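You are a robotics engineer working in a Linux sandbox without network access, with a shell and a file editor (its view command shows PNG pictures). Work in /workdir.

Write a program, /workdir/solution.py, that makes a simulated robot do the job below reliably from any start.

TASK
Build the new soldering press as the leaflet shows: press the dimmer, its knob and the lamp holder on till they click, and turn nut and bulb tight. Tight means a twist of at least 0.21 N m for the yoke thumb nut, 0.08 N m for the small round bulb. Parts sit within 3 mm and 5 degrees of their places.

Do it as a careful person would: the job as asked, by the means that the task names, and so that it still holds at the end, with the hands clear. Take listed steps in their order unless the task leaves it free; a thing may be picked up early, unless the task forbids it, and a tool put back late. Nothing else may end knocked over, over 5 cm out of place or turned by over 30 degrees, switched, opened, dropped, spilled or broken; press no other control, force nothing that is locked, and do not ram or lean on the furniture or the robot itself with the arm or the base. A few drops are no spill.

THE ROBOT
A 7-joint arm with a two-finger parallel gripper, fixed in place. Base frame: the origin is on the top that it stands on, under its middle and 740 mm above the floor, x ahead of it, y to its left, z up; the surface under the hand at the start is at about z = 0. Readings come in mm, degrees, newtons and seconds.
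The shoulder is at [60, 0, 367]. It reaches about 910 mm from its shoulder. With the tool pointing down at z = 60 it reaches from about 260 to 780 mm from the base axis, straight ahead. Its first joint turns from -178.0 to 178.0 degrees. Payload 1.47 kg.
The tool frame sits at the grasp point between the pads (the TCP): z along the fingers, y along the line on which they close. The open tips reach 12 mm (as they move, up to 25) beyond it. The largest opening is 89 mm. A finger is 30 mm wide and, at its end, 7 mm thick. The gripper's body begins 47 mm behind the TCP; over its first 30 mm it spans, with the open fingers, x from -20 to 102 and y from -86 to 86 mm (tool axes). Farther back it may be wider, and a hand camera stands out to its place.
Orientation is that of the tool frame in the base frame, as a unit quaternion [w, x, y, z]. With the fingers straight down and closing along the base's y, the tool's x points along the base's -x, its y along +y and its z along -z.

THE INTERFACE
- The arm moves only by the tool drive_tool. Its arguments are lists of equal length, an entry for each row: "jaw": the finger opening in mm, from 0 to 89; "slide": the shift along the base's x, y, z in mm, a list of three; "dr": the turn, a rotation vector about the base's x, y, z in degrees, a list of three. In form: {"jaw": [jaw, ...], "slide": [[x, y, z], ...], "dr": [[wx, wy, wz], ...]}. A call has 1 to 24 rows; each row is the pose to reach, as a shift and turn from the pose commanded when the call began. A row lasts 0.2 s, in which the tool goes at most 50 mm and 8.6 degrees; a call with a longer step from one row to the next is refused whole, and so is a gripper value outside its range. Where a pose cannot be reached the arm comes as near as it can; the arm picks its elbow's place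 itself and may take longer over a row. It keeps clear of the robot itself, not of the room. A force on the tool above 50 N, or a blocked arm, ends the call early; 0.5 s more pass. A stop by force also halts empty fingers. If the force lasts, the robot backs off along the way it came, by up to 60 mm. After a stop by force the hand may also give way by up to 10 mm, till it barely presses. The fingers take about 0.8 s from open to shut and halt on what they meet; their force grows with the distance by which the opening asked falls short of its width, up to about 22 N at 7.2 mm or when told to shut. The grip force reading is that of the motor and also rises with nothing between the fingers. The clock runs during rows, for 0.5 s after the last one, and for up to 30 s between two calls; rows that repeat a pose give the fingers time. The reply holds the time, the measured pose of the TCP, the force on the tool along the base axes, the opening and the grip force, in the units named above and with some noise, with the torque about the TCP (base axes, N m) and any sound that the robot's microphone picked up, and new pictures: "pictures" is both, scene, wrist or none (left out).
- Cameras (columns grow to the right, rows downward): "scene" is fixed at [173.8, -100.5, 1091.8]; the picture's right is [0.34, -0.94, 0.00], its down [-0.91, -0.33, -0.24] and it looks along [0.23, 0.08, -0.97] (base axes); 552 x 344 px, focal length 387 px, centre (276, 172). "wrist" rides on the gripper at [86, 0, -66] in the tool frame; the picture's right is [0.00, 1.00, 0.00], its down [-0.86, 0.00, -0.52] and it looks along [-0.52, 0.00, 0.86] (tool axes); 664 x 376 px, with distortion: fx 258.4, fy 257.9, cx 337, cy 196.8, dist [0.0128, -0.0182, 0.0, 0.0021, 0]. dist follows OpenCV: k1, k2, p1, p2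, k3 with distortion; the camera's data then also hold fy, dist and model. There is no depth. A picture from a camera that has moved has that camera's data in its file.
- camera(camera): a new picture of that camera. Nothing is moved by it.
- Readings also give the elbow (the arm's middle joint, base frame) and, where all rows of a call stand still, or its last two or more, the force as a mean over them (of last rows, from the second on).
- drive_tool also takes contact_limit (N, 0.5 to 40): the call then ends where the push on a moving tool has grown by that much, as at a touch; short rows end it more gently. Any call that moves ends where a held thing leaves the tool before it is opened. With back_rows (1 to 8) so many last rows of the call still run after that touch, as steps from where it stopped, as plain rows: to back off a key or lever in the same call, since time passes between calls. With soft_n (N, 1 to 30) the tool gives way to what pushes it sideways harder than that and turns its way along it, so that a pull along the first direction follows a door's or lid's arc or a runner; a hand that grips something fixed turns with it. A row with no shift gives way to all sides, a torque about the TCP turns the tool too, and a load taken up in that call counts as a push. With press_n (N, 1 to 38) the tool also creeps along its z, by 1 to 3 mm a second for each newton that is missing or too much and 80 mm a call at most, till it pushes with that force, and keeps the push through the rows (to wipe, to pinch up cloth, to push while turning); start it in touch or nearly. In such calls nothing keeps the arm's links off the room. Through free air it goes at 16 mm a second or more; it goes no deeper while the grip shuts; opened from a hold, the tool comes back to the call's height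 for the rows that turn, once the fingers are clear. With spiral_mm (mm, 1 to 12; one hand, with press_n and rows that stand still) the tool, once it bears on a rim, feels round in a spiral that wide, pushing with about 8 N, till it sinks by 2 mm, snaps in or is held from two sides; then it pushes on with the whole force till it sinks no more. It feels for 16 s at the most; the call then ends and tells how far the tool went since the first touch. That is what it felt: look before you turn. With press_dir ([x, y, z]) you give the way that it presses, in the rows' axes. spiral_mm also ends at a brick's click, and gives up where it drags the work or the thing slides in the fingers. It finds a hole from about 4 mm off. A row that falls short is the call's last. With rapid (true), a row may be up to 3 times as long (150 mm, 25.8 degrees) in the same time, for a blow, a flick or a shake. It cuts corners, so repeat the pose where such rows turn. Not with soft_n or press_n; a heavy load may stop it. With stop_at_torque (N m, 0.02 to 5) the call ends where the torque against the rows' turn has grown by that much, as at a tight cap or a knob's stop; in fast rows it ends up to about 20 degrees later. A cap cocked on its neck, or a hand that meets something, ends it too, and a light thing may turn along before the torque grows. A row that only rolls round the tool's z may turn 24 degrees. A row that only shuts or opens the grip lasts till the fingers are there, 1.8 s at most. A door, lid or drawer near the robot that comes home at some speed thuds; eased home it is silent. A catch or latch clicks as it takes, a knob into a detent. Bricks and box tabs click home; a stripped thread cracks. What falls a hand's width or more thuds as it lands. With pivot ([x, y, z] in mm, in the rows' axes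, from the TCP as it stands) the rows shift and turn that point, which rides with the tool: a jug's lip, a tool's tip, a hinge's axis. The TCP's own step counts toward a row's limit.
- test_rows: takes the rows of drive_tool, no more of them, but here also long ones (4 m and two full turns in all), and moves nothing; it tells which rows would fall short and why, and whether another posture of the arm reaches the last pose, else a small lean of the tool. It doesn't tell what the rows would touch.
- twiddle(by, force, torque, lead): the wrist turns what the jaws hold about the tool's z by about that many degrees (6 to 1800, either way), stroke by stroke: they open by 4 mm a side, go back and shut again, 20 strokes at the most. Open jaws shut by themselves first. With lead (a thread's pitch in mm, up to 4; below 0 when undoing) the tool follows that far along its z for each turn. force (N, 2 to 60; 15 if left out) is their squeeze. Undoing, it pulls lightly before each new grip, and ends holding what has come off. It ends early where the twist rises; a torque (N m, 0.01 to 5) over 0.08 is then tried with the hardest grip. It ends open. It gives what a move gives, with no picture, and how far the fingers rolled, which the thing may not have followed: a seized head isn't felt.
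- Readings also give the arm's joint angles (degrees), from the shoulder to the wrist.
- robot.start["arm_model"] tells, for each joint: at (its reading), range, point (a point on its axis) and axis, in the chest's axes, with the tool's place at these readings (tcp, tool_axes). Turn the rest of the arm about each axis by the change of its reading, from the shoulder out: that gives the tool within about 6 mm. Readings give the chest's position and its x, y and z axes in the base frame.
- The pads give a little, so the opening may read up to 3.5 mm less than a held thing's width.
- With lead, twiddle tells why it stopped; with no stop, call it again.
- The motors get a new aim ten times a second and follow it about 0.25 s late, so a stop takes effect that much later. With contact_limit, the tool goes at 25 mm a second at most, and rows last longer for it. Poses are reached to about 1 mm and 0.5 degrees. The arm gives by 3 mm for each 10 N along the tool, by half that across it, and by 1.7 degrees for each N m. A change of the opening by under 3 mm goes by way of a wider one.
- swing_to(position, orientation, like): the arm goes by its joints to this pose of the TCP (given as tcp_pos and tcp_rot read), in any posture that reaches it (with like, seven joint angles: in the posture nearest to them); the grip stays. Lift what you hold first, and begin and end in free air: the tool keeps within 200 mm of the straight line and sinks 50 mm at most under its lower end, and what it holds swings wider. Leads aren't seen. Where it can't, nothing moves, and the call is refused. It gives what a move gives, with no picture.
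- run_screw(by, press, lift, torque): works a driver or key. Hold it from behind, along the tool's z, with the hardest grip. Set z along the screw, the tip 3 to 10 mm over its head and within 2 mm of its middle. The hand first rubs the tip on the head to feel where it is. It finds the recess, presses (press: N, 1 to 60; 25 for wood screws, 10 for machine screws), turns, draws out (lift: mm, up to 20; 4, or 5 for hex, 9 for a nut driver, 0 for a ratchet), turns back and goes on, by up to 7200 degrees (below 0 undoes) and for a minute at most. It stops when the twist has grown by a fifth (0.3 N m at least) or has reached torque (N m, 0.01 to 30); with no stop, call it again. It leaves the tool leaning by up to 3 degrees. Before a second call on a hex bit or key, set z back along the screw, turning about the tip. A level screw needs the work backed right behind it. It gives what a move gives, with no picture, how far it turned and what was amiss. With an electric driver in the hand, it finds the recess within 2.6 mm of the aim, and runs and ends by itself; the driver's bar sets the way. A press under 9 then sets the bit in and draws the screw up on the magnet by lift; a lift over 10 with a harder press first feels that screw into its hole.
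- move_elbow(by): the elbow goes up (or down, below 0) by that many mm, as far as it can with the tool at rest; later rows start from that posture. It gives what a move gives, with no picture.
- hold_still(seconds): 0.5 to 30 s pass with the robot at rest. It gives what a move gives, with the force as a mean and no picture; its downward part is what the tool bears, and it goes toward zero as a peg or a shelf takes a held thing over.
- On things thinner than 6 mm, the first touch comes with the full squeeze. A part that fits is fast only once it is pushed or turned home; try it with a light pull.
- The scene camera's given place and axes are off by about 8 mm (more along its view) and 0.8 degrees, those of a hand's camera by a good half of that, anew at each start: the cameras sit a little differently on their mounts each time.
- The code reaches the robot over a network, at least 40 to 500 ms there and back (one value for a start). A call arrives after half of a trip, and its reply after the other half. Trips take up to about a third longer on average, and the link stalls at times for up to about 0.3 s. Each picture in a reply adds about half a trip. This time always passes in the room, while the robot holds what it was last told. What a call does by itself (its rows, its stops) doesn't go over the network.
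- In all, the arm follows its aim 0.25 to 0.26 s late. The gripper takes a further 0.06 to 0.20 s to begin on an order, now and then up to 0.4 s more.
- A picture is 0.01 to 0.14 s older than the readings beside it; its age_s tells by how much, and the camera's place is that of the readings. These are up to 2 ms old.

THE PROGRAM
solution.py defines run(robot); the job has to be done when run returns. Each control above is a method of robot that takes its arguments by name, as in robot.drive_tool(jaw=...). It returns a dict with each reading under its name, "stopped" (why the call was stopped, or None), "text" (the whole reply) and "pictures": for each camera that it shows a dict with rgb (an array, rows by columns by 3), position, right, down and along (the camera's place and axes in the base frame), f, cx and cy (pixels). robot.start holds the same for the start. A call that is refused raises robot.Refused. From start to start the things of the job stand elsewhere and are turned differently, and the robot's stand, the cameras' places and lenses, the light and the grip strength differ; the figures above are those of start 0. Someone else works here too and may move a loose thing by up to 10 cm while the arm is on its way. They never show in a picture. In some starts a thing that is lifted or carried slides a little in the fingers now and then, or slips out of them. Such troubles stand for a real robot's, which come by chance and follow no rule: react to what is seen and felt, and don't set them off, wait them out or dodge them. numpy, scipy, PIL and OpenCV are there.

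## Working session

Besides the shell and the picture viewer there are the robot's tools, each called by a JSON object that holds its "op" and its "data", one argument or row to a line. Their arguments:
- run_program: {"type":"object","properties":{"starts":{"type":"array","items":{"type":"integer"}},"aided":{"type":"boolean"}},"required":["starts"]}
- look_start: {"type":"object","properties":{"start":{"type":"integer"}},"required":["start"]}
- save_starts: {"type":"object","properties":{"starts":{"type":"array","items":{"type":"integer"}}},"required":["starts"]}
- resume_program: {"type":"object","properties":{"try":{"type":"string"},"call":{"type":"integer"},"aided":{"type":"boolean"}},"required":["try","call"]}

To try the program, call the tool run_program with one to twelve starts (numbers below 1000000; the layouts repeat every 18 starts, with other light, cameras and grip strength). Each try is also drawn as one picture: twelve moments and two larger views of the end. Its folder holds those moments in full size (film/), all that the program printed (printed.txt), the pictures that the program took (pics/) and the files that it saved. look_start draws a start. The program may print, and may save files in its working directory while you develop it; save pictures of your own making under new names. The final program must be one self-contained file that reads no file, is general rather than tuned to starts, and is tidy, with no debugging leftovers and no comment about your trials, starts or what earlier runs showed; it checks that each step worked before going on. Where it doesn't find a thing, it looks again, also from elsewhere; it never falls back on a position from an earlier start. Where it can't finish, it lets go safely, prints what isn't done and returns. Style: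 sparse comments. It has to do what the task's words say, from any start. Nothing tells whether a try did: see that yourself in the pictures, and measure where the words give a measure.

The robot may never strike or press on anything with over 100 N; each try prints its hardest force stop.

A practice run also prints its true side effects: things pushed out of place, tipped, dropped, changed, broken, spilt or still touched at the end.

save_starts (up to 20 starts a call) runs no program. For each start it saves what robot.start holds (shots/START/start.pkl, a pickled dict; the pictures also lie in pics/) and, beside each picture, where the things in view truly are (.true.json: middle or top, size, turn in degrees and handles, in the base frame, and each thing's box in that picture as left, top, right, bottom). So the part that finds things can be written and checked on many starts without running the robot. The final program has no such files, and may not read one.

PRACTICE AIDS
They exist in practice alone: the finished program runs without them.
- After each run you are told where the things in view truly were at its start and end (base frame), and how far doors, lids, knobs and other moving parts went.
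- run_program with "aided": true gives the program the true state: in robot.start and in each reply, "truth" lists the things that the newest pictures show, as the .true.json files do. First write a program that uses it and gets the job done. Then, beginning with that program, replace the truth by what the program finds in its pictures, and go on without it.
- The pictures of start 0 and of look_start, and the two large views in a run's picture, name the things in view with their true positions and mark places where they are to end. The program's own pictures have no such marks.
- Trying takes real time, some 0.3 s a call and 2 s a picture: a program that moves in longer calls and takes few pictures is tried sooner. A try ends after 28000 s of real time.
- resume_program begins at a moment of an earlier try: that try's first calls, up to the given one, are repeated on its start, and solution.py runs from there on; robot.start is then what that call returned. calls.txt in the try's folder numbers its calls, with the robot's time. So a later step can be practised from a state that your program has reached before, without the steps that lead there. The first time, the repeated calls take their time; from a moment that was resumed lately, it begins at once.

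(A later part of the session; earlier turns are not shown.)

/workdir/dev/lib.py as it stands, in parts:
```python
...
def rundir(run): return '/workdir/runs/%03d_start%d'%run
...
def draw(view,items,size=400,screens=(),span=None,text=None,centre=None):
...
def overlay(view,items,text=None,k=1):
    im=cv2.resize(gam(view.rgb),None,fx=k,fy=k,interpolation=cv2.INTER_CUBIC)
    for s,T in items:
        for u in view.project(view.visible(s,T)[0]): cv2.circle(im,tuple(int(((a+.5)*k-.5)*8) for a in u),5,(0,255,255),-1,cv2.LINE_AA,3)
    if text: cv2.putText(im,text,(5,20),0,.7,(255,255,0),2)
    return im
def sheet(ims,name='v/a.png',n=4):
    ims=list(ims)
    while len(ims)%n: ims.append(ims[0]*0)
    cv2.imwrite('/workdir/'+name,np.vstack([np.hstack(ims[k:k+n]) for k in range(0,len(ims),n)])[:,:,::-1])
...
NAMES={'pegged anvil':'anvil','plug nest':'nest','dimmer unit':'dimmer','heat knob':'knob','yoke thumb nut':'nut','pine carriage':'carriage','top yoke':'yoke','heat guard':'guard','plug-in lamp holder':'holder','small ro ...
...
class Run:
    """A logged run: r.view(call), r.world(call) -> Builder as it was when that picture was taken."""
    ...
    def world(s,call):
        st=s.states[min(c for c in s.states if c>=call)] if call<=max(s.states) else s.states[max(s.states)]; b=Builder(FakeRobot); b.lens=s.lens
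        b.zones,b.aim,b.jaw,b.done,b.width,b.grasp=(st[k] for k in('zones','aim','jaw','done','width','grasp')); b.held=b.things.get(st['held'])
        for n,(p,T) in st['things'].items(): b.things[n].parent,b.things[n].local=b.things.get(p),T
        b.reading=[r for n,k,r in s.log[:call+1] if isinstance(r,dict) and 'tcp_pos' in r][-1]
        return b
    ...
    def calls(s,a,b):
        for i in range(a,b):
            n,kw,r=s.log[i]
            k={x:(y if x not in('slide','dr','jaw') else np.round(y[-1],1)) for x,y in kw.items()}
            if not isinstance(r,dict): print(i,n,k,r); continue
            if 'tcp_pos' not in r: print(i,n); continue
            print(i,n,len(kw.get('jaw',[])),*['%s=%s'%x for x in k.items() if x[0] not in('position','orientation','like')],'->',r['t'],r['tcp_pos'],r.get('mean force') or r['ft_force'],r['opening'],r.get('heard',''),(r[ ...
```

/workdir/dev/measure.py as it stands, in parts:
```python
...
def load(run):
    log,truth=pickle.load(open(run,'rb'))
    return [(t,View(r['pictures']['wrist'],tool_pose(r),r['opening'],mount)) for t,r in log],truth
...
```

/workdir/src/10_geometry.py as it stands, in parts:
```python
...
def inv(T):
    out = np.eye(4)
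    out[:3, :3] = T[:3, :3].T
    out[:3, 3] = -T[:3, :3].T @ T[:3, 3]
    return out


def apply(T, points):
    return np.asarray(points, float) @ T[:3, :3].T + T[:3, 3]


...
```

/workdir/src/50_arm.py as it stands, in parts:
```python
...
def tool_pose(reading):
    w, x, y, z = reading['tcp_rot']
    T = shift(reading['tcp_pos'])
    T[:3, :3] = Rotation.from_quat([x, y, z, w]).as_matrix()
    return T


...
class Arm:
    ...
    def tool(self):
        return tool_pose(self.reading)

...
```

View /workdir/runs/020_start7/film.png

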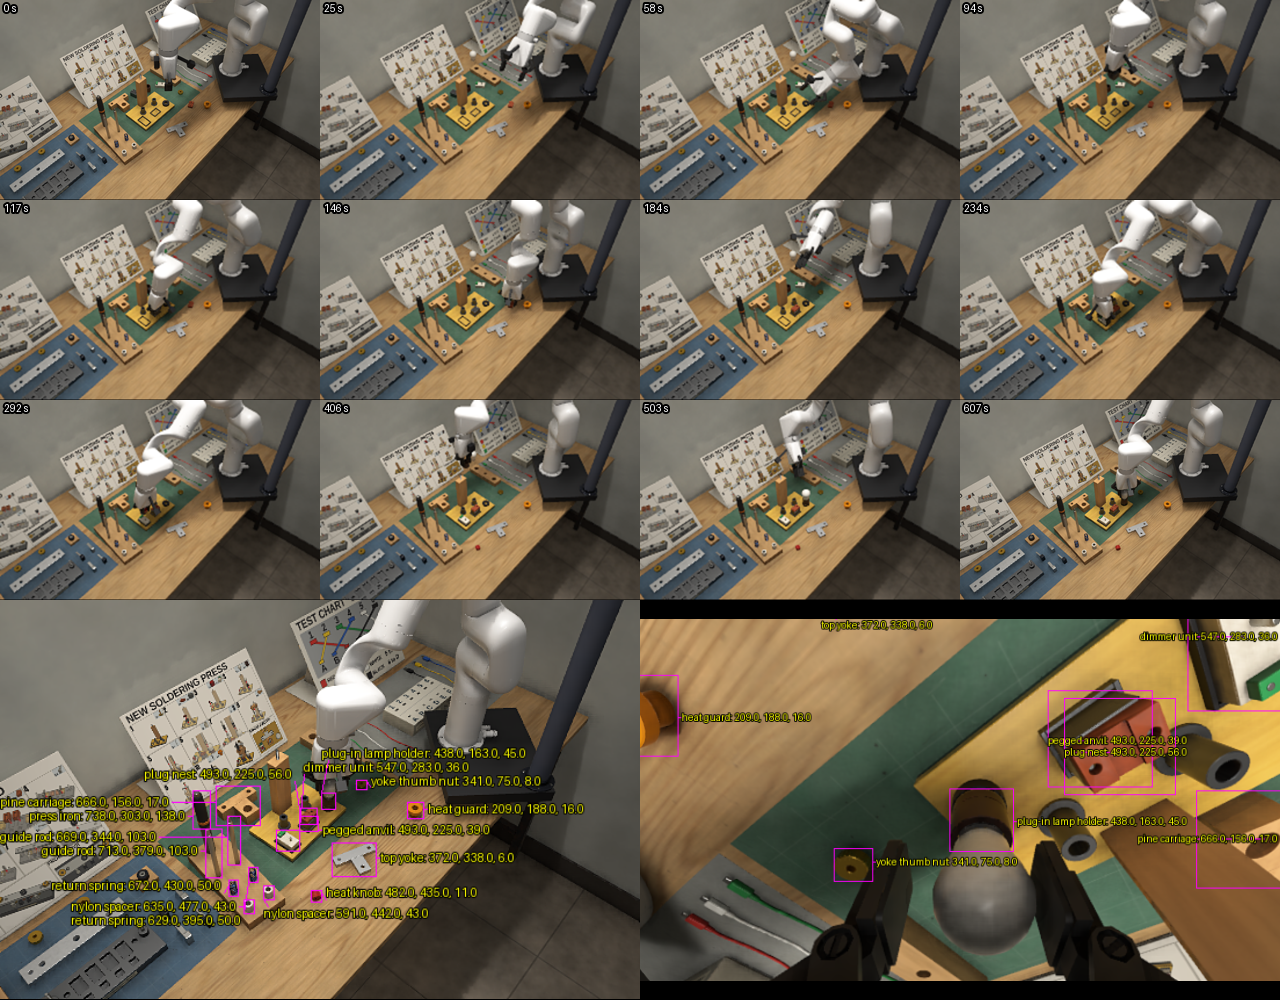

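```bash
cd /workdir && awk '/===== bulb/{exit} {print}' runs/019_start7/notes.txt | cut -c1-170; cat > /tmp/a.py <<'EOF'
exec(open('/workdir/dev/lib.py').read())
log=pickle.load(open('/workdir/runs/019_start7/log.pkl','rb'))
last=None
for i,(n,kw,r) in enumerate(log[:330]):
    if isinstance(r,dict):
        tr=[(t['centre'],t.get('yaw'),t.get('tilt')) for t in r.get('truth') or [] if 'knob' in t['name']]
        if tr and tr!=last: print(i,n,tr); last=tr
EOF
python /tmp/a.py
```

```text
21/25s found anvil 0.91 nest 1.00 dimmer 0.87 knob 1.09 holder 0.79 bulb 1.09 carriage 1.16 yoke 1.16 nut 1.07 guard 0.81
33/57s ===== anvil
42/70s close anvil 2 score 0.81 support 0.57 n 324 (1.1 1.4) [1.0 0.0]
42/70s plan anvil slant 10 hold 0.9 take 0.1 ahead 0.5  [0.0 4.5 40.7]
46/76s before anvil score 0.79 support 0.66 n 166 (0.6 0.5) (0.3 0.1)
50/83s closed 40.4 40 25.1 [0.0 0.1 0.3]
51/83s in hand anvil n 141 0.30 [0.0 -0.2 -0.1] -0.3 0.30 [0.0 -0.2 -0.1] -0.3
56/97s refit base 0.62 n 575 [-0.4 -0.0 0.5] [-0.1 0.0 -0.3]
56/97s in hand anvil n 139 0.43 [-1.6 -0.5 -0.6] 0.1 0.53 [-3.3 -0.1 1.3] 1.3
61/104s   at [-1.4 -1.0 8.2] F [-0.7 -0.8 -2.0] touch
63/108s   at [-0.6 0.4 8.0] F [0.1 0.3 -2.3] touch
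65/111s   at [0.4 -0.1 7.1] F [-0.8 0.3 -2.2] touch
67/114s   at [-0.6 -0.3 7.6] F [0.7 -0.6 -2.9] touch
69/117s   at [0.1 0.6 7.8] F [-0.3 0.6 -2.5] touch
71/120s   at [-0.6 -1.5 7.8] F [0.5 0.0 -2.8] touch
73/124s   at [1.3 -0.3 0.4] F [0.7 0.2 -2.5] touch
79/131s seated? anvil score 0.62 support 0.57 n 292 [0.4 -0.3 -0.4] tilt 0.9
79/131s ===== nest
85/139s close nest 2 score 0.98 support 0.64 n 335 (0.3 1.0) [1.0 0.3]
85/139s plan nest slant 0 hold 2.3 take 1.3 ahead 0.8  [0.0 0.0 30.1]
89/144s before nest score 0.88 support 0.66 n 146 (0.4 0.8) (0.1 0.6)
94/152s closed 25.8 26 25.1 [0.1 0.1 0.1]
95/152s in hand nest n 105 0.44 [-0.2 0.0 -0.0] -0.2 0.44 [-0.2 0.0 -0.0] -0.2
100/158s refit base 0.67 n 613 [0.1 0.2 0.0] [-0.1 0.0 0.3]
100/158s in hand nest n 105 0.39 [0.3 0.0 0.2] -0.0 0.41 [0.1 0.0 0.5] -0.9
100/158s refit anvil 0.44 n 78 [-0.1 -0.1 -0.0] [0.0 -0.0 -0.1]
109/169s   at [0.4 -0.3 7.8] F [-0.4 0.1 -0.5] touch
111/172s   at [-0.6 -0.8 7.7] F [-0.5 -0.4 1.3] touch
113/177s   at [0.1 1.1 -0.2] F [-1.5 0.5 1.3] touch
121/190s seated? nest score 0.86 support 0.58 n 305 [0.3 0.1 -0.3] tilt 0.1
121/190s ===== dimmer
128/198s close dimmer 2 score 1.02 support 0.64 n 375 (1.5 3.0) [1.0 0.4]
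128/198s plan dimmer slant 0 hold 2.1 take 0.2 ahead 0.6  [0.0 0.0 34.1]
132/206s before dimmer score 0.78 support 0.64 n 215 (1.7 1.9) (0.3 0.9)
135/212s closed 54.2 54 24.8 [0.3 0.0 0.2]
136/212s in hand dimmer n 190 0.33 [0.0 0.4 0.1] 0.2 0.33 [0.0 0.4 0.1] 0.2
141/222s refit base 0.70 n 321 [0.5 -0.0 -0.1] [-0.0 -0.1 0.1]
141/222s in hand dimmer n 190 0.38 [-0.6 0.5 -0.2] -0.2 0.44 [-1.4 0.5 1.1] -2.2
145/228s   at [-0.4 0.6 6.2] F [-0.1 -0.9 0.2] touch
147/232s   at [0.1 -0.4 5.5] F [-0.3 -0.3 -1.9] touch
149/235s   at [0.5 -0.1 0.9] F [0.4 -0.4 1.2] touch
150/238s HEARD snap in drive_tool
150/238s press 8 [-2.9 -2.2 7.1] clicks 1 of 1
158/249s seated? dimmer score 0.87 support 0.64 n 357 [-0.5 0.2 -0.8] tilt 0.5
158/249s ===== knob
166/263s close knob 2 score 0.89 support 0.63 n 156 (0.7 0.9) [1.0 0.4]
166/263s plan knob slant 0 hold 1.6 take 0.9 ahead 1.0  [0.0 0.0 29.5]
171/272s before knob score 0.65 support 0.54 n 93 (0.9 0.1) (0.7 0.3)
174/277s closed 22.0 22 25.2 [-0.0 0.4 -0.1]
175/277s in hand knob n 64 0.31 [-0.1 0.1 -0.1] -0.0 0.31 [-0.1 0.1 -0.1] -0.0
180/289s refit base 0.64 n 592 [-0.2 -0.1 0.1] [0.0 0.0 -0.0]
180/289s in hand knob n 62 0.13 [0.2 -0.1 0.2] 0.0 0.30 [1.3 0.1 0.2] 7.7
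180/289s refit dimmer 0.54 n 141 [0.3 -0.3 0.1] [-0.1 0.2 0.2]
184/296s refit base 0.68 n 449 [-0.2 -0.1 -0.0] [-0.0 0.0 -0.1]
184/296s in hand knob n 59 0.19 [-0.6 -0.0 -0.7] -0.0 0.55 [-3.0 -0.1 1.1] -7.3
184/296s refit dimmer 0.50 n 92 [-0.3 -0.4 0.1] [0.1 -0.1 -0.5]
186/298s refit base 0.69 n 426 [-0.1 -0.2 0.1] [0.0 0.0 0.1]
186/298s in hand knob n 62 0.55 [0.3 -0.0 0.1] -0.0 0.55 [0.6 -0.0 -0.1] -0.4
186/298s refit dimmer 0.57 n 76 [-0.0 0.3 0.1] [-0.1 -0.0 0.2]
195/310s   at [0.8 1.5 2.1] F [2.2 -1.1 -1.6] touch
196/312s HEARD snap, pop in drive_tool
196/312s press 8 [-1.1 -4.5 6.7] clicks 1 of 2
197/315s press 12 [-2.4 -5.2 11.4] clicks 1 of 2
198/317s press 16 [-4.1 -6.8 15.7] clicks 1 of 2
204/325s seated? knob score 0.68 support 0.53 n 186 [0.0 0.6 0.3] tilt 1.5
209/333s before knob score 0.53 support 0.50 n 92 (0.8 0.3) (0.8 0.3)
213/339s closed 21.5 22 24.6 [-0.2 -0.0 0.0]
214/342s press 8 [-3.4 -2.2 8.0] clicks 1 of 2
215/344s press 12 [-5.2 -3.3 11.5] clicks 1 of 2
216/346s press 16 [-6.6 -4.5 15.9] clicks 1 of 2
222/356s before dimmer score 0.65 support 0.61 n 139 (1.6 1.7) (1.6 1.7)
231/367s HEARD snap in drive_tool
231/367s closed 54.5 54 24.8 [-3.3 0.1 2.4]
232/370s press 8 [-6.2 -1.1 7.2] clicks 2 of 3
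233/372s press 12 [-7.4 -2.1 11.9] clicks 2 of 3
234/375s press 16 [-9.6 -3.4 15.9] clicks 2 of 3
236/378s ===== holder
244/391s close holder 2 score 0.93 support 0.74 n 270 (0.5 0.8) [1.0 -0.0]
244/391s plan holder slant 0 hold 1.0 take 0.0 ahead 0.2  [0.0 0.0 47.1]
250/400s before holder score 0.77 support 0.72 n 150 (2.4 0.1) (0.5 1.1)
254/407s closed 36.2 36 24.1 [-0.1 -0.1 0.2]
255/407s in hand holder n 149 0.46 [-0.0 0.1 -0.5] 0.0 0.46 [-0.0 0.1 -0.5] 0.0
260/415s refit base 0.66 n 533 [-0.3 -0.0 0.0] [0.0 -0.0 -0.2]
260/415s in hand holder n 149 0.66 [0.2 0.0 -0.2] -0.1 0.66 [0.5 0.0 -0.4] -0.1
268/426s   at [0.3 0.3 2.3] F [-1.6 -0.7 0.2] touch
269/429s HEARD snap in drive_tool
269/429s press 8 [-4.0 -1.3 7.6] clicks 3 of 3
276/437s seated? holder score 0.86 support 0.74 n 303 [0.6 0.5 0.8] tilt 0.7
0 start [([544.0, -18.0, 9.0], -79.0, 0)]
174 drive_tool [([545.0, -18.0, 9.0], -79.0, 0)]
176 drive_tool [([544.0, -19.0, 29.0], -79.0, 0)]
177 drive_tool [([545.0, -18.0, 281.0], -79.0, 0)]
178 swing_to [([539.0, 289.0, 279.0], 172.0, 0)]
179 drive_tool [([540.0, 289.0, 74.0], 172.0, 0)]
180 camera [([540.0, 289.0, 73.0], 172.0, 0)]
181 drive_tool [([539.0, 288.0, 113.0], 172.0, 0)]
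182 swing_to [([538.0, 287.0, 114.0], -37.0, 7)]
183 drive_tool [([539.0, 289.0, 75.0], -37.0, 8)]
185 drive_tool [([537.0, 291.0, 76.0], -38.0, 1)]
186 camera [([536.0, 291.0, 76.0], -38.0, 1)]
187 drive_tool [([536.0, 292.0, 68.0], -38.0, 0)]
188 drive_tool [([536.0, 292.0, 69.0], -38.0, 0)]
189 drive_tool [([537.0, 291.0, 69.0], -38.0, 0)]
190 drive_tool [([537.0, 292.0, 67.0], -38.0, 0)]
192 drive_tool [([537.0, 292.0, 68.0], -38.0, 0)]
193 drive_tool [([537.0, 291.0, 69.0], -38.0, 0)]
194 drive_tool [([537.0, 291.0, 68.0], -38.0, 0)]
195 drive_tool [([537.0, 290.0, 52.0], -38.0, 0)]
196 drive_tool [([537.0, 291.0, 49.0], -38.0, 1)]
197 drive_tool [([537.0, 291.0, 49.0], -38.0, 0)]
213 drive_tool [([537.0, 290.0, 49.0], -38.0, 0)]
214 drive_tool [([538.0, 290.0, 49.0], -38.0, 0)]
231 drive_tool [([537.0, 290.0, 49.0], -38.0, 0)]
```

```bash
cd /workdir && cat > /tmp/a.py <<'EOF'
exec(open('/workdir/dev/lib.py').read())
r=Run(19,7)
cs=[c for c in r.views if 195<c<320]
print(cs)
sheet([cv2.resize(overlay(r.views[c],[],str(c)),(498,282)) for c in cs[:12]],n=3)
r.calls(218,246)
EOF
python /tmp/a.py
```

```text
[201, 204, 209, 222, 240, 244, 250, 255, 260, 272, 276, 280, 285, 291, 297, 302, 313, 317]
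218 drive_tool 5 jaw=33.0 slide=[ 0.1  0.  45. ] dr=[0. 0. 0.] -> 350.4 [537.0, 289.6, 105.9] [-0.3, 0.1, -0.2] 32.6  
219 drive_tool 1 jaw=65.0 slide=[0. 0. 0.] dr=[0. 0. 0.] -> 352.2 [537.2, 289.8, 105.8] [0.29, 0.06, 0.02] 64.6  
220 swing_to 0 -> 354.7 [545.6, 282.2, 99.8] [1.2, 0.3, -0.2] 64.6  
221 drive_tool 1 jaw=65.0 slide=[ 0.  -0.1 -0.1] dr=[ 0.2 -0.  -0.2] -> 355.7 [546.6, 281.8, 99.9] [0.2, -1.1, -0.4] 64.6  
222 camera
223 drive_tool 1 jaw=65.0 slide=[ 0.4 -0.5 -5.8] dr=[-0.2  0.1  0.9] -> 357.2 [546.3, 281.2, 93.7] [-0.1, 0.2, 0.3] 64.6  
224 drive_tool 8 jaw=65.0 slide=[  0.1   0.1 -39.9] dr=[-0.1  0.  -0. ] contact_limit=6 -> 359.6 [546.0, 281.8, 53.3] [-0.1, 0.7, -0.2] 64.6  
225 drive_tool 1 jaw=65.0 slide=[ 0.3 -0.3  0.5] dr=[0. 0. 0.] contact_limit=5 -> 360.6 [547.1, 281.1, 53.4] [0.0, -0.4, -0.3] 64.6  
226 drive_tool 1 jaw=65.0 slide=[-0.4  0.2  0.5] dr=[0. 0. 0.] contact_limit=5 -> 361.6 [545.5, 281.1, 54.2] [0.2, 0.4, -0.1] 64.6  
227 drive_tool 1 jaw=65.0 slide=[ 0.7  0.2 -0.1] dr=[0. 0. 0.] contact_limit=5 -> 362.6 [547.0, 282.1, 54.1] [-0.4, -0.3, 0.1] 64.6  
228 drive_tool 1 jaw=65.0 slide=[-0.4 -0.5 -0. ] dr=[0. 0. 0.] contact_limit=5 -> 363.5 [545.7, 282.0, 53.9] [0.6, -0.7, -0.9] 64.6  
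229 drive_tool 1 jaw=65.0 slide=[ 0.5 -0.4  0.1] dr=[0. 0. 0.] contact_limit=5 -> 364.6 [545.7, 282.2, 55.2] [-0.4, 0.2, 0.2] 64.6  
230 drive_tool 1 jaw=65.0 slide=[ 0.5 -0.5 -0.8] dr=[0. 0. 0.] contact_limit=5 -> 365.6 [546.8, 281.0, 55.0] [0.7, 1.0, 0.0] 64.6  
231 drive_tool 1 jaw=0.0 slide=[0. 0. 0.] dr=[0. 0. 0.] -> 367.4 [545.2, 282.1, 55.3] [-3.31, 0.15, 2.38] 54.5 snap 
232 drive_tool 8 jaw=0.0 slide=[0. 0. 0.] dr=[0. 0. 0.] press_n=8 press_dir=[0, 0, -1] -> 369.8 [545.2, 282.1, 55.3] [-6.23, -1.1, 7.22] 54.5  
233 drive_tool 8 jaw=0.0 slide=[0. 0. 0.] dr=[0. 0. 0.] press_n=12 press_dir=[0, 0, -1] -> 372.2 [545.2, 282.1, 55.2] [-7.41, -2.08, 11.89] 54.5  
234 drive_tool 8 jaw=0.0 slide=[0. 0. 0.] dr=[0. 0. 0.] press_n=16 press_dir=[0, 0, -1] -> 374.7 [545.2, 282.1, 55.2] [-9.6, -3.43, 15.93] 54.5  
235 drive_tool 1 jaw=65.0 slide=[0. 0. 0.] dr=[0. 0. 0.] -> 376.5 [545.2, 282.1, 55.2] [-0.23, 0.35, 0.36] 65.2  
236 drive_tool 5 jaw=65.0 slide=[ 0.1 -0.  45. ] dr=[0. 0. 0.] -> 378.3 [545.7, 281.8, 92.1] [0.6, -0.4, -0.6] 65.2  
237 drive_tool 9 jaw=65.0 slide=[  0.   0. 200.] dr=[0. 0. 0.] -> 381.6 [548.2, 281.9, 294.8] [-0.2, -0.2, 0.0] 65.2  
238 swing_to 0 -> 383.5 [503.9, 43.9, 295.5] [0.0, 0.4, -0.5] 65.2  
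239 drive_tool 8 jaw=65.0 slide=[   0.7    0.5 -189.8] dr=[ 0.1 -0.2  0. ] -> 385.9 [507.4, 46.4, 106.5] [-0.7, 0.6, 0.3] 65.2  
240 camera
241 drive_tool 1 jaw=65.0 slide=[0.  0.  6.4] dr=[0. 0. 0.] -> 387.5 [506.5, 45.3, 112.9] [0.1, -0.9, 0.3] 65.2  
242 swing_to 0 -> 389.8 [466.7, 11.8, 112.5] [0.6, 0.1, -0.7] 65.2  
243 drive_tool 2 jaw=65.0 slide=[ -0.6  -0.1 -40. ] dr=[ 0.1 -0.1 -0.1] -> 391.0 [467.5, 10.7, 70.7] [-0.9, -0.2, -0.5] 65.2  
244 camera
245 drive_tool 1 jaw=47.0 slide=[0. 0. 0.] dr=[0. 0. 0.] -> 393.0 [467.2, 10.9, 70.8] [-0.14, -0.05, 0.06] 47.2  
```

View /workdir/v/a.png

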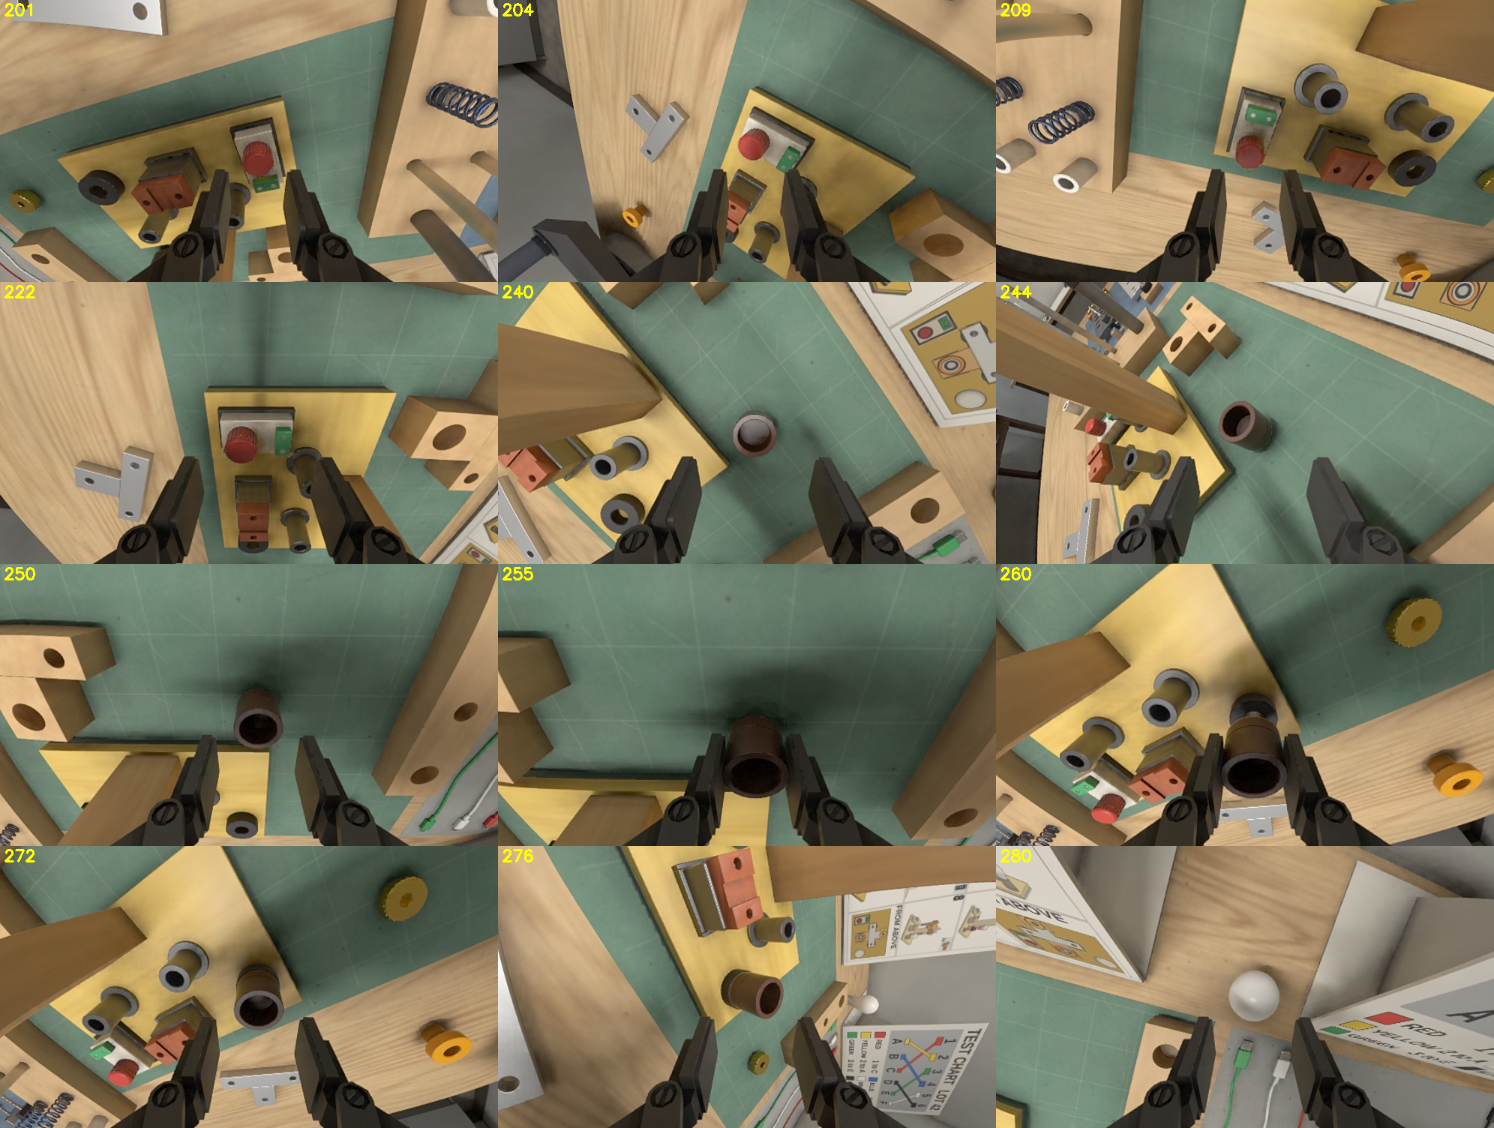

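```bash
cd /workdir && for s in 0 3 14; do ls -la runs/019_start$s/log.pkl; done; cat > /tmp/a.py <<'EOF'
exec(open('/workdir/dev/lib.py').read())
import glob
for d in sorted(glob.glob('/workdir/runs/01[019]_start*')):
    try: log=pickle.load(open(d+'/log.pkl','rb'))
    except Exception as e: continue
    hold=None; out=[]
    for i,(n,kw,r) in enumerate(log):
        if not isinstance(r,dict) or 'tcp_pos' not in r: continue
        T=tool_pose(r)
        if r['grasp_force']>15 and r['opening']>5:
            tr=[t for t in r.get('truth') or [] if t['name'] in NAMES]
            if hold is None: hold=dict(i=i,rel={})
            for t in tr:
                p=apply(inv(T),t['centre'])
                if np.linalg.norm(p)<90 and abs(p[1])<45: hold['rel'].setdefault(t['name'],[]).append((i,*p,t.get('tilt',0),r['opening']))
        elif hold:
            best=sorted(hold['rel'].items(),key=lambda kv:(-len(kv[1]),abs(kv[1][0][2])))[:1]
            for name,rel in best:
                rel=np.array(rel)
                if len(rel)>3:
                    dd=rel[:,1:4]-rel[0,1:4]; m=np.abs(dd).max(1)
                    out.append('%s:%d %.1f'%(NAMES[name],hold['i'],m.max())+((' !!'+str([(int(r[0]),*d.round(1).tolist()) for r,d in zip(rel,dd)][max(0,(m>2).argmax()-1):][:3])) if m.max()>2 else ''))
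            hold=None
    print(d[-12:],' | '.join(out))
EOF
python /tmp/a.py | cut -c1-900
```

```text
-rw-r--r-- 1 agent agent 28196983 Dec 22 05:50 runs/019_start0/log.pkl
-rw-r--r-- 1 agent agent 107304767 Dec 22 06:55 runs/019_start3/log.pkl
-rw-r--r-- 1 agent agent 14767991 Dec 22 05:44 runs/019_start14/log.pkl
/010_start12 anvil:49 1.2 | nest:80 0.7 | dimmer:113 4.8 !![(122, 0.1, -0.2, -0.4), (123, -0.8, -0.1, -4.8), (124, -0.8, -0.1, -4.8)] | knob:151 5.4 !![(159, 0.3, -0.1, -0.1), (160, 0.5, -0.6, -5.3), (161, 0.5, -0.6, -5.4)] | holder:188 4.7 !![(196, -0.0, -1.0, 0.2), (197, 0.8, -0.9, -4.7), (198, 0.8, -0.9, -4.7)] | holder:226 23.3 !![(232, 0.0, 0.0, 0.0), (234, -7.9, -0.4, -0.2), (235, -23.1, -0.8, -7.7)] | rod:280 2.0 !![(288, -0.6, -0.8, 0.1), (289, -2.0, -0.1, -0.9), (290, -2.0, -0.3, -0.9)] | rod:313 1.1 | spacer:343 51.6 !![(343, 0.0, 0.0, 0.0), (343, 37.7, 29.5, -31.3), (345, 0.5, -0.2, -0.9)] | spacer:377 0.5 | spring:412 56.8 !![(412, 0.0, 0.0, 0.0), (412, 47.3, 14.7, -27.4), (414, -0.0, 0.4, 0.3)] | spring:446 0.7 | carriage:476 0.9 | yoke:509 0.7 | nut:538 0.6 | guard:578 0.6 | iron:608 0.8
s/010_start7 anvil:49 0.6 | nest:82 0.8 | dimmer:113 4.3 !![(122, -0.1, -0.2, -0.6), (123, -1.8, -0.4, -4.3), (124, -1.8, -0.5, -4.3)] | knob:153 5.1 !![(161, 0.1, 0.6, -0.5), (162, -0.8, 0.1, -5.1), (163, -0.9, 0.2, -5.1)] | holder:191 5.3 !![(200, 0.7, -0.4, 0.1), (201, 1.6, -0.3, -5.3), (202, 1.6, -0.3, -5.3)] | bulb:231 0.6
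s/011_start0 rod:45 1.6 | rod:119 1.1 | spacer:150 49.7 !![(150, 0.0, 0.0, 0.0), (150, 37.6, 28.1, -31.6), (152, -0.2, 0.1, -0.8)] | spring:213 0.8
/011_start14 dimmer:47 0.7
/011_start17 dimmer:53 0.7 | knob:92 0.8 | holder:130 0.5
s/011_start6 rod:54 3.9 !![(106, -1.6, -0.2, -0.2), (107, -2.0, 0.1, 0.7), (108, -2.1, 0.1, -0.2)] | rod:137 1.4 | spacer:170 50.2 !![(170, 0.0, 0.0, 0.0), (170, 37.6, 28.2, -31.0), (172, 0.5, -0.1, -0.8)] | spring:232 0.9 | yoke:291 0.6 | nut:323 0.9
s/011_start7 dimmer:47 0.7 | knob:86 0.9 | holder:118 2.6 !![(171, 1.4, 0.2, -0.1), (172, 1.7, 0.4, -2.1), (173, 1.8, 0.3, -2.6)] | holder:204 17.1 !![(211, 0.0, 0.0, 0.0), (212, -1.5, 0.3, -16.4), (213, -1.4, 0.7, -16.7)]
s/019_start0 anvil:44 1.4 | nest:93 3.8 !![(96, -0.7, 0.2, 0.3), (97, -0.6, 0.8, 2.9), (98, -0.6, 0.0, 3.7)] | dimmer:165 1.2 | knob:211 1.1 | knob:238 0.7 | holder:274 1.2 | holder:316 13.8 !![(325, 0.0, 0.0, 0.0), (326, -1.1, -0.1, -8.6), (327, -2.2, -0.6, -4.8)]
/019_start10 anvil:49 0.9 | nest:105 0.9 | dimmer:149 0.7 | knob:187 0.8 | knob:212 0.7 | dimmer:224 0.1 | holder:247 1.6 | holder:276 1.0
/019_start12 anvil:49 0.8 | nest:90 0.8 | dimmer:130 1.1 | knob:201 0.9 | holder:285 0.7
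/019_start14 anvil:50 1.0 | nest:92 1.6 | nest:161 0.8
s/019_start3 anvil:50 1.0 | nest:87 1.0 | dimmer:116 1.1 | knob:153 0.7 | knob:188 1.0 | dimmer:201 0.1 | holder:226 0.9 | holder:275 22.8 !![(287, 0.1, -0.2, 0.2), (288, 7.1, 0.2, -6.5), (289, 4.5, 0.3, -5.0)] | holder:643 0.1 | holder:678 0.1 | holder:736 0.1 | holder:801 0.1 | holder:1049 0.1 | holder:1102 0.1 | holder:1225 0.1 | holder:1347 0.1 | holder:1413 0.1 | holder:1446 0.1 | holder:1603 0.2 | holder:1670 0.2 | holder:1768 0.1 | holder:2988 1.0
s/019_start7 anvil:50 0.8 | nest:94 0.9 | dimmer:135 0.8 | knob:174 0.8 | knob:213 0.5 | dimmer:231 0.1 | holder:254 0.9 | holder:296 3.8 !![(306, -1.0, -0.7, 0.9), (307, -0.7, 0.4, 2.7), (308, -1.1, 1.1, 0.3)] | holder:348 0.1 | holder:382 0.1 | holder:620 0.1 | holder:651 0.1
```

```bash
cd /workdir && grep -v "refit\|^.*close \|before\|=====\|plan" runs/019_start0/notes.txt | cut -c1-150 | head -90
```

```text
22/20s found anvil 0.99 nest 1.01 dimmer 0.99 knob 0.96 holder 0.94 bulb 0.90 carriage 1.16 yoke 1.17 nut 0.98 guard 1.07
44/57s closed 29.7 30 22.3 [0.3 -0.1 0.1]
45/57s in hand anvil n 142 0.44 [-0.4 0.5 -0.3] -0.2 0.44 [-0.4 0.5 -0.3] -0.2
50/66s in hand anvil n 142 0.23 [0.2 -0.1 0.4] 0.0 0.27 [-1.0 -0.2 1.7] -0.2
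58/74s   at [0.5 0.0 7.2] F [0.6 0.7 -2.4] touch
60/77s   at [-0.3 0.8 6.5] F [1.6 1.4 -3.5] touch
62/80s   at [-0.8 -0.5 7.4] F [0.3 -0.5 -2.2] touch
64/83s   at [0.5 -1.3 7.5] F [0.1 0.6 -2.8] touch
66/85s   at [0.9 0.5 6.8] F [0.3 0.0 -2.0] touch
68/88s   at [-1.1 -0.5 7.3] F [0.0 0.0 -2.3] touch
70/91s   at [-0.3 1.0 3.0] F [0.6 0.5 -3.4] touch
72/94s   at [-0.1 1.2 -0.6] F [1.5 0.7 -3.0] touch
78/100s seated? anvil score 0.72 support 0.56 n 287 [0.3 -0.5 -1.0] tilt 0.1
93/118s closed 26.0 26 22.3 [0.1 0.1 0.4]
94/118s in hand nest n 98 0.62 [0.0 0.2 0.1] 0.1 0.62 [0.0 0.2 0.1] 0.1
99/124s in hand nest n 106 0.42 [0.7 0.1 1.0] 0.5 0.52 [-0.6 0.3 2.3] 0.8
101/127s   at [0.4 -0.3 11.5] F [0.4 0.0 0.6] touch
103/130s   at [-1.2 0.9 11.2] F [0.0 0.2 0.0] touch
105/132s   at [-0.3 0.4 11.5] F [0.6 0.0 1.0] touch
107/135s   at [-1.5 -0.8 11.4] F [-0.3 -1.1 0.8] touch
109/138s   at [1.4 0.4 6.6] F [1.9 -1.0 -0.5] touch
111/140s   at [0.4 0.2 10.6] F [0.4 -1.2 -0.3] touch
113/143s   at [-0.4 -0.2 11.5] F [0.8 0.8 -0.1] touch
115/146s   at [-0.4 0.7 11.4] F [-0.8 -0.4 -0.4] touch
117/148s   at [0.6 -0.8 11.5] F [0.1 0.2 -0.2] touch
119/151s   at [-2.6 -0.1 11.5] F [-0.2 1.0 0.0] touch
121/154s   at [-0.7 -0.1 11.6] F [0.9 -0.1 0.6] touch
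123/156s   at [-1.7 0.4 11.4] F [0.7 0.2 0.1] touch
125/159s   at [-1.1 -0.8 11.5] F [0.7 -0.1 0.0] touch
127/162s   at [1.3 -0.8 11.3] F [0.6 0.5 0.2] touch
131/165s in hand nest n 104 0.37 [0.1 0.1 0.3] 0.3 0.53 [-1.6 0.2 1.7] 1.5
140/175s   at [0.9 0.3 1.9] F [0.0 0.5 0.0] touch
147/182s seated? nest score 0.84 support 0.60 n 326 [0.1 -1.0 0.9] tilt 0.7
165/205s closed 29.8 30 21.8 [-0.1 -0.3 -0.0]
166/205s in hand dimmer n 158 0.47 [-0.7 -0.3 -0.3] 0.4 0.47 [-0.7 -0.3 -0.3] 0.4
171/214s in hand dimmer n 158 0.47 [-1.0 0.2 -0.5] 0.4 0.58 [-2.9 0.4 1.3] -0.3
173/217s   at [-0.1 -0.0 7.4] F [0.1 0.8 0.4] touch
175/220s   at [1.0 -0.1 8.3] F [-0.6 0.3 0.9] touch
177/222s   at [-0.1 1.0 7.4] F [0.4 0.3 0.9] touch
179/225s   at [0.4 -1.0 7.6] F [-0.1 0.9 -0.3] touch
181/228s   at [-0.9 -1.2 7.0] F [-0.2 0.3 0.4] touch
183/231s   at [-0.8 0.8 1.9] F [1.0 0.7 1.1] touch
184/234s HEARD snap in drive_tool
184/234s press 8 [0.1 0.4 6.5] clicks 1 of 1
191/241s seated? dimmer score 0.92 support 0.67 n 340 [-0.4 0.1 -0.7] tilt 0.7
211/283s closed 22.3 22 22.1 [0.2 -0.1 -0.0]
212/283s in hand knob n 65 0.41 [0.1 0.1 0.1] -0.0 0.41 [0.1 0.1 0.1] -0.0
knob: no clear way
217/296s in hand knob n 66 0.41 [0.8 -0.2 0.9] 0.0 0.53 [-0.3 -0.3 2.3] 1.1
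238/322s closed 21.8 22 21.8 [0.3 0.4 0.1]
239/322s in hand knob n 63 0.46 [-0.0 0.1 0.3] 0.0 0.46 [-0.0 0.1 0.3] 0.0
244/330s in hand knob n 63 0.32 [-0.7 0.1 -0.8] -0.0 0.51 [-3.2 0.2 1.0] -0.6
253/339s   at [-0.5 -1.1 2.1] F [-1.4 0.1 -0.1] touch
254/342s HEARD snap in drive_tool
254/342s press 8 [-3.4 -1.0 7.4] clicks 2 of 2
261/349s seated? knob score 0.79 support 0.63 n 180 [0.1 0.3 1.1] tilt 0.1
274/362s closed 34.6 36 21.9 [-0.1 -0.0 0.2]
275/362s in hand holder n 116 0.53 [-0.2 0.2 -0.4] -0.0 0.53 [-0.2 0.2 -0.4] -0.0
279/367s in hand holder n 129 0.48 [0.2 0.7 0.3] -0.1 0.52 [0.4 0.7 0.2] -0.6
288/376s   at [-0.5 0.2 9.4] F [0.8 0.2 -0.2] touch
290/378s   at [0.8 0.1 10.6] F [-0.1 0.2 -0.1] touch
292/382s   at [-0.3 -0.1 2.2] F [-1.0 0.1 0.5] touch
293/384s HEARD snap in drive_tool
293/384s press 8 [-2.6 1.9 7.1] clicks 3 of 3
300/392s seated? holder score 0.81 support 0.69 n 302 [-0.0 0.5 1.2] tilt 0.7
316/412s closed 44.4 44.6 21.6 [0.1 0.3 0.3]
317/412s in hand bulb n 92 0.37 [-0.2 -0.2 0.0] -0.0 0.37 [-0.2 -0.2 0.0] -0.0
322/419s in hand bulb n 90 0.21 [-0.2 0.2 -0.4] -0.0 0.35 [1.5 0.2 -2.2] -6.6
324/421s in hand bulb n 88 0.29 [-0.1 0.1 -0.1] -0.1 0.30 [-0.7 0.2 0.4] 1.0
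326/425s   at [-0.3 -0.6 17.8] F [0.0 0.6 1.5] touch
328/427s   at [-0.1 0.1 18.7] F [-0.7 -0.8 -0.4] touch
330/430s   at [0.6 1.5 19.9] F [-1.1 0.3 0.1] touch
332/433s   at [0.5 0.5 19.3] F [-0.3 1.4 -0.4] touch
334/435s   at [0.4 -0.7 18.8] F [-0.6 1.4 0.1] touch
336/438s   at [-0.9 0.5 18.2] F [-1.5 1.4 0.6] touch
338/441s   at [0.0 -0.6 18.0] F [0.2 0.6 0.4] touch
340/444s   at [-0.8 -1.9 12.8] F [0.4 3.4 0.1] 
347/450s seated? bulb score 0.09 support 0.09 n 154 [0.9 -1.2 4.7] tilt 3.2
352/458s seated? bulb score 0.13 support 0.13 n 142 [-0.5 -1.3 -1.3] tilt 2.7
357/468s seated? bulb score 0.11 support 0.10 n 139 [-0.6 -0.4 1.1] tilt 1.4
bulb: the bulb is not in its seat
375/489s found bulb 0.97
bulb: no grasp fits the bulb
bulb: no grasp fits the bulb
bulb: no grasp fits the bulb
bulb: no grasp fits the bulb
bulb: no grasp fits the bulb
Not done: bulb, left rod, right rod, left spacer, right spacer, left spring, right spring, carriage, yoke, nut, guard, iron
```

```bash
cd /workdir && cat > /tmp/a.py <<'EOF'
exec(open('/workdir/dev/lib.py').read())
import re
ims=[]
for s in (0,7,3):
    r=Run(19,s)
    cs=[int(l.split('/')[0]) for l in open(rundir((19,s))+'/notes.txt') if ' in hand ' in l][:16]
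    seen={}
    for c in cs:
        w=r.world(c); v=r.views[c]
        if w.held is None: 
            w=r.world(c+1)
        if w.held is None: continue
        if seen.get(w.held.name,0)>=2: continue
        seen[w.held.name]=seen.get(w.held.name,0)+1
        T=v.tool@inv(w.grasp)
        ims.append(draw(v,[(w.held.shape,T)],200,span=170,centre=apply(v.tool,(0,0,15)),text='%d %s %d'%(s,w.held.name,c)))
sheet(ims[:36],n=6)
EOF
python /tmp/a.py
```

```text
(no output)
```

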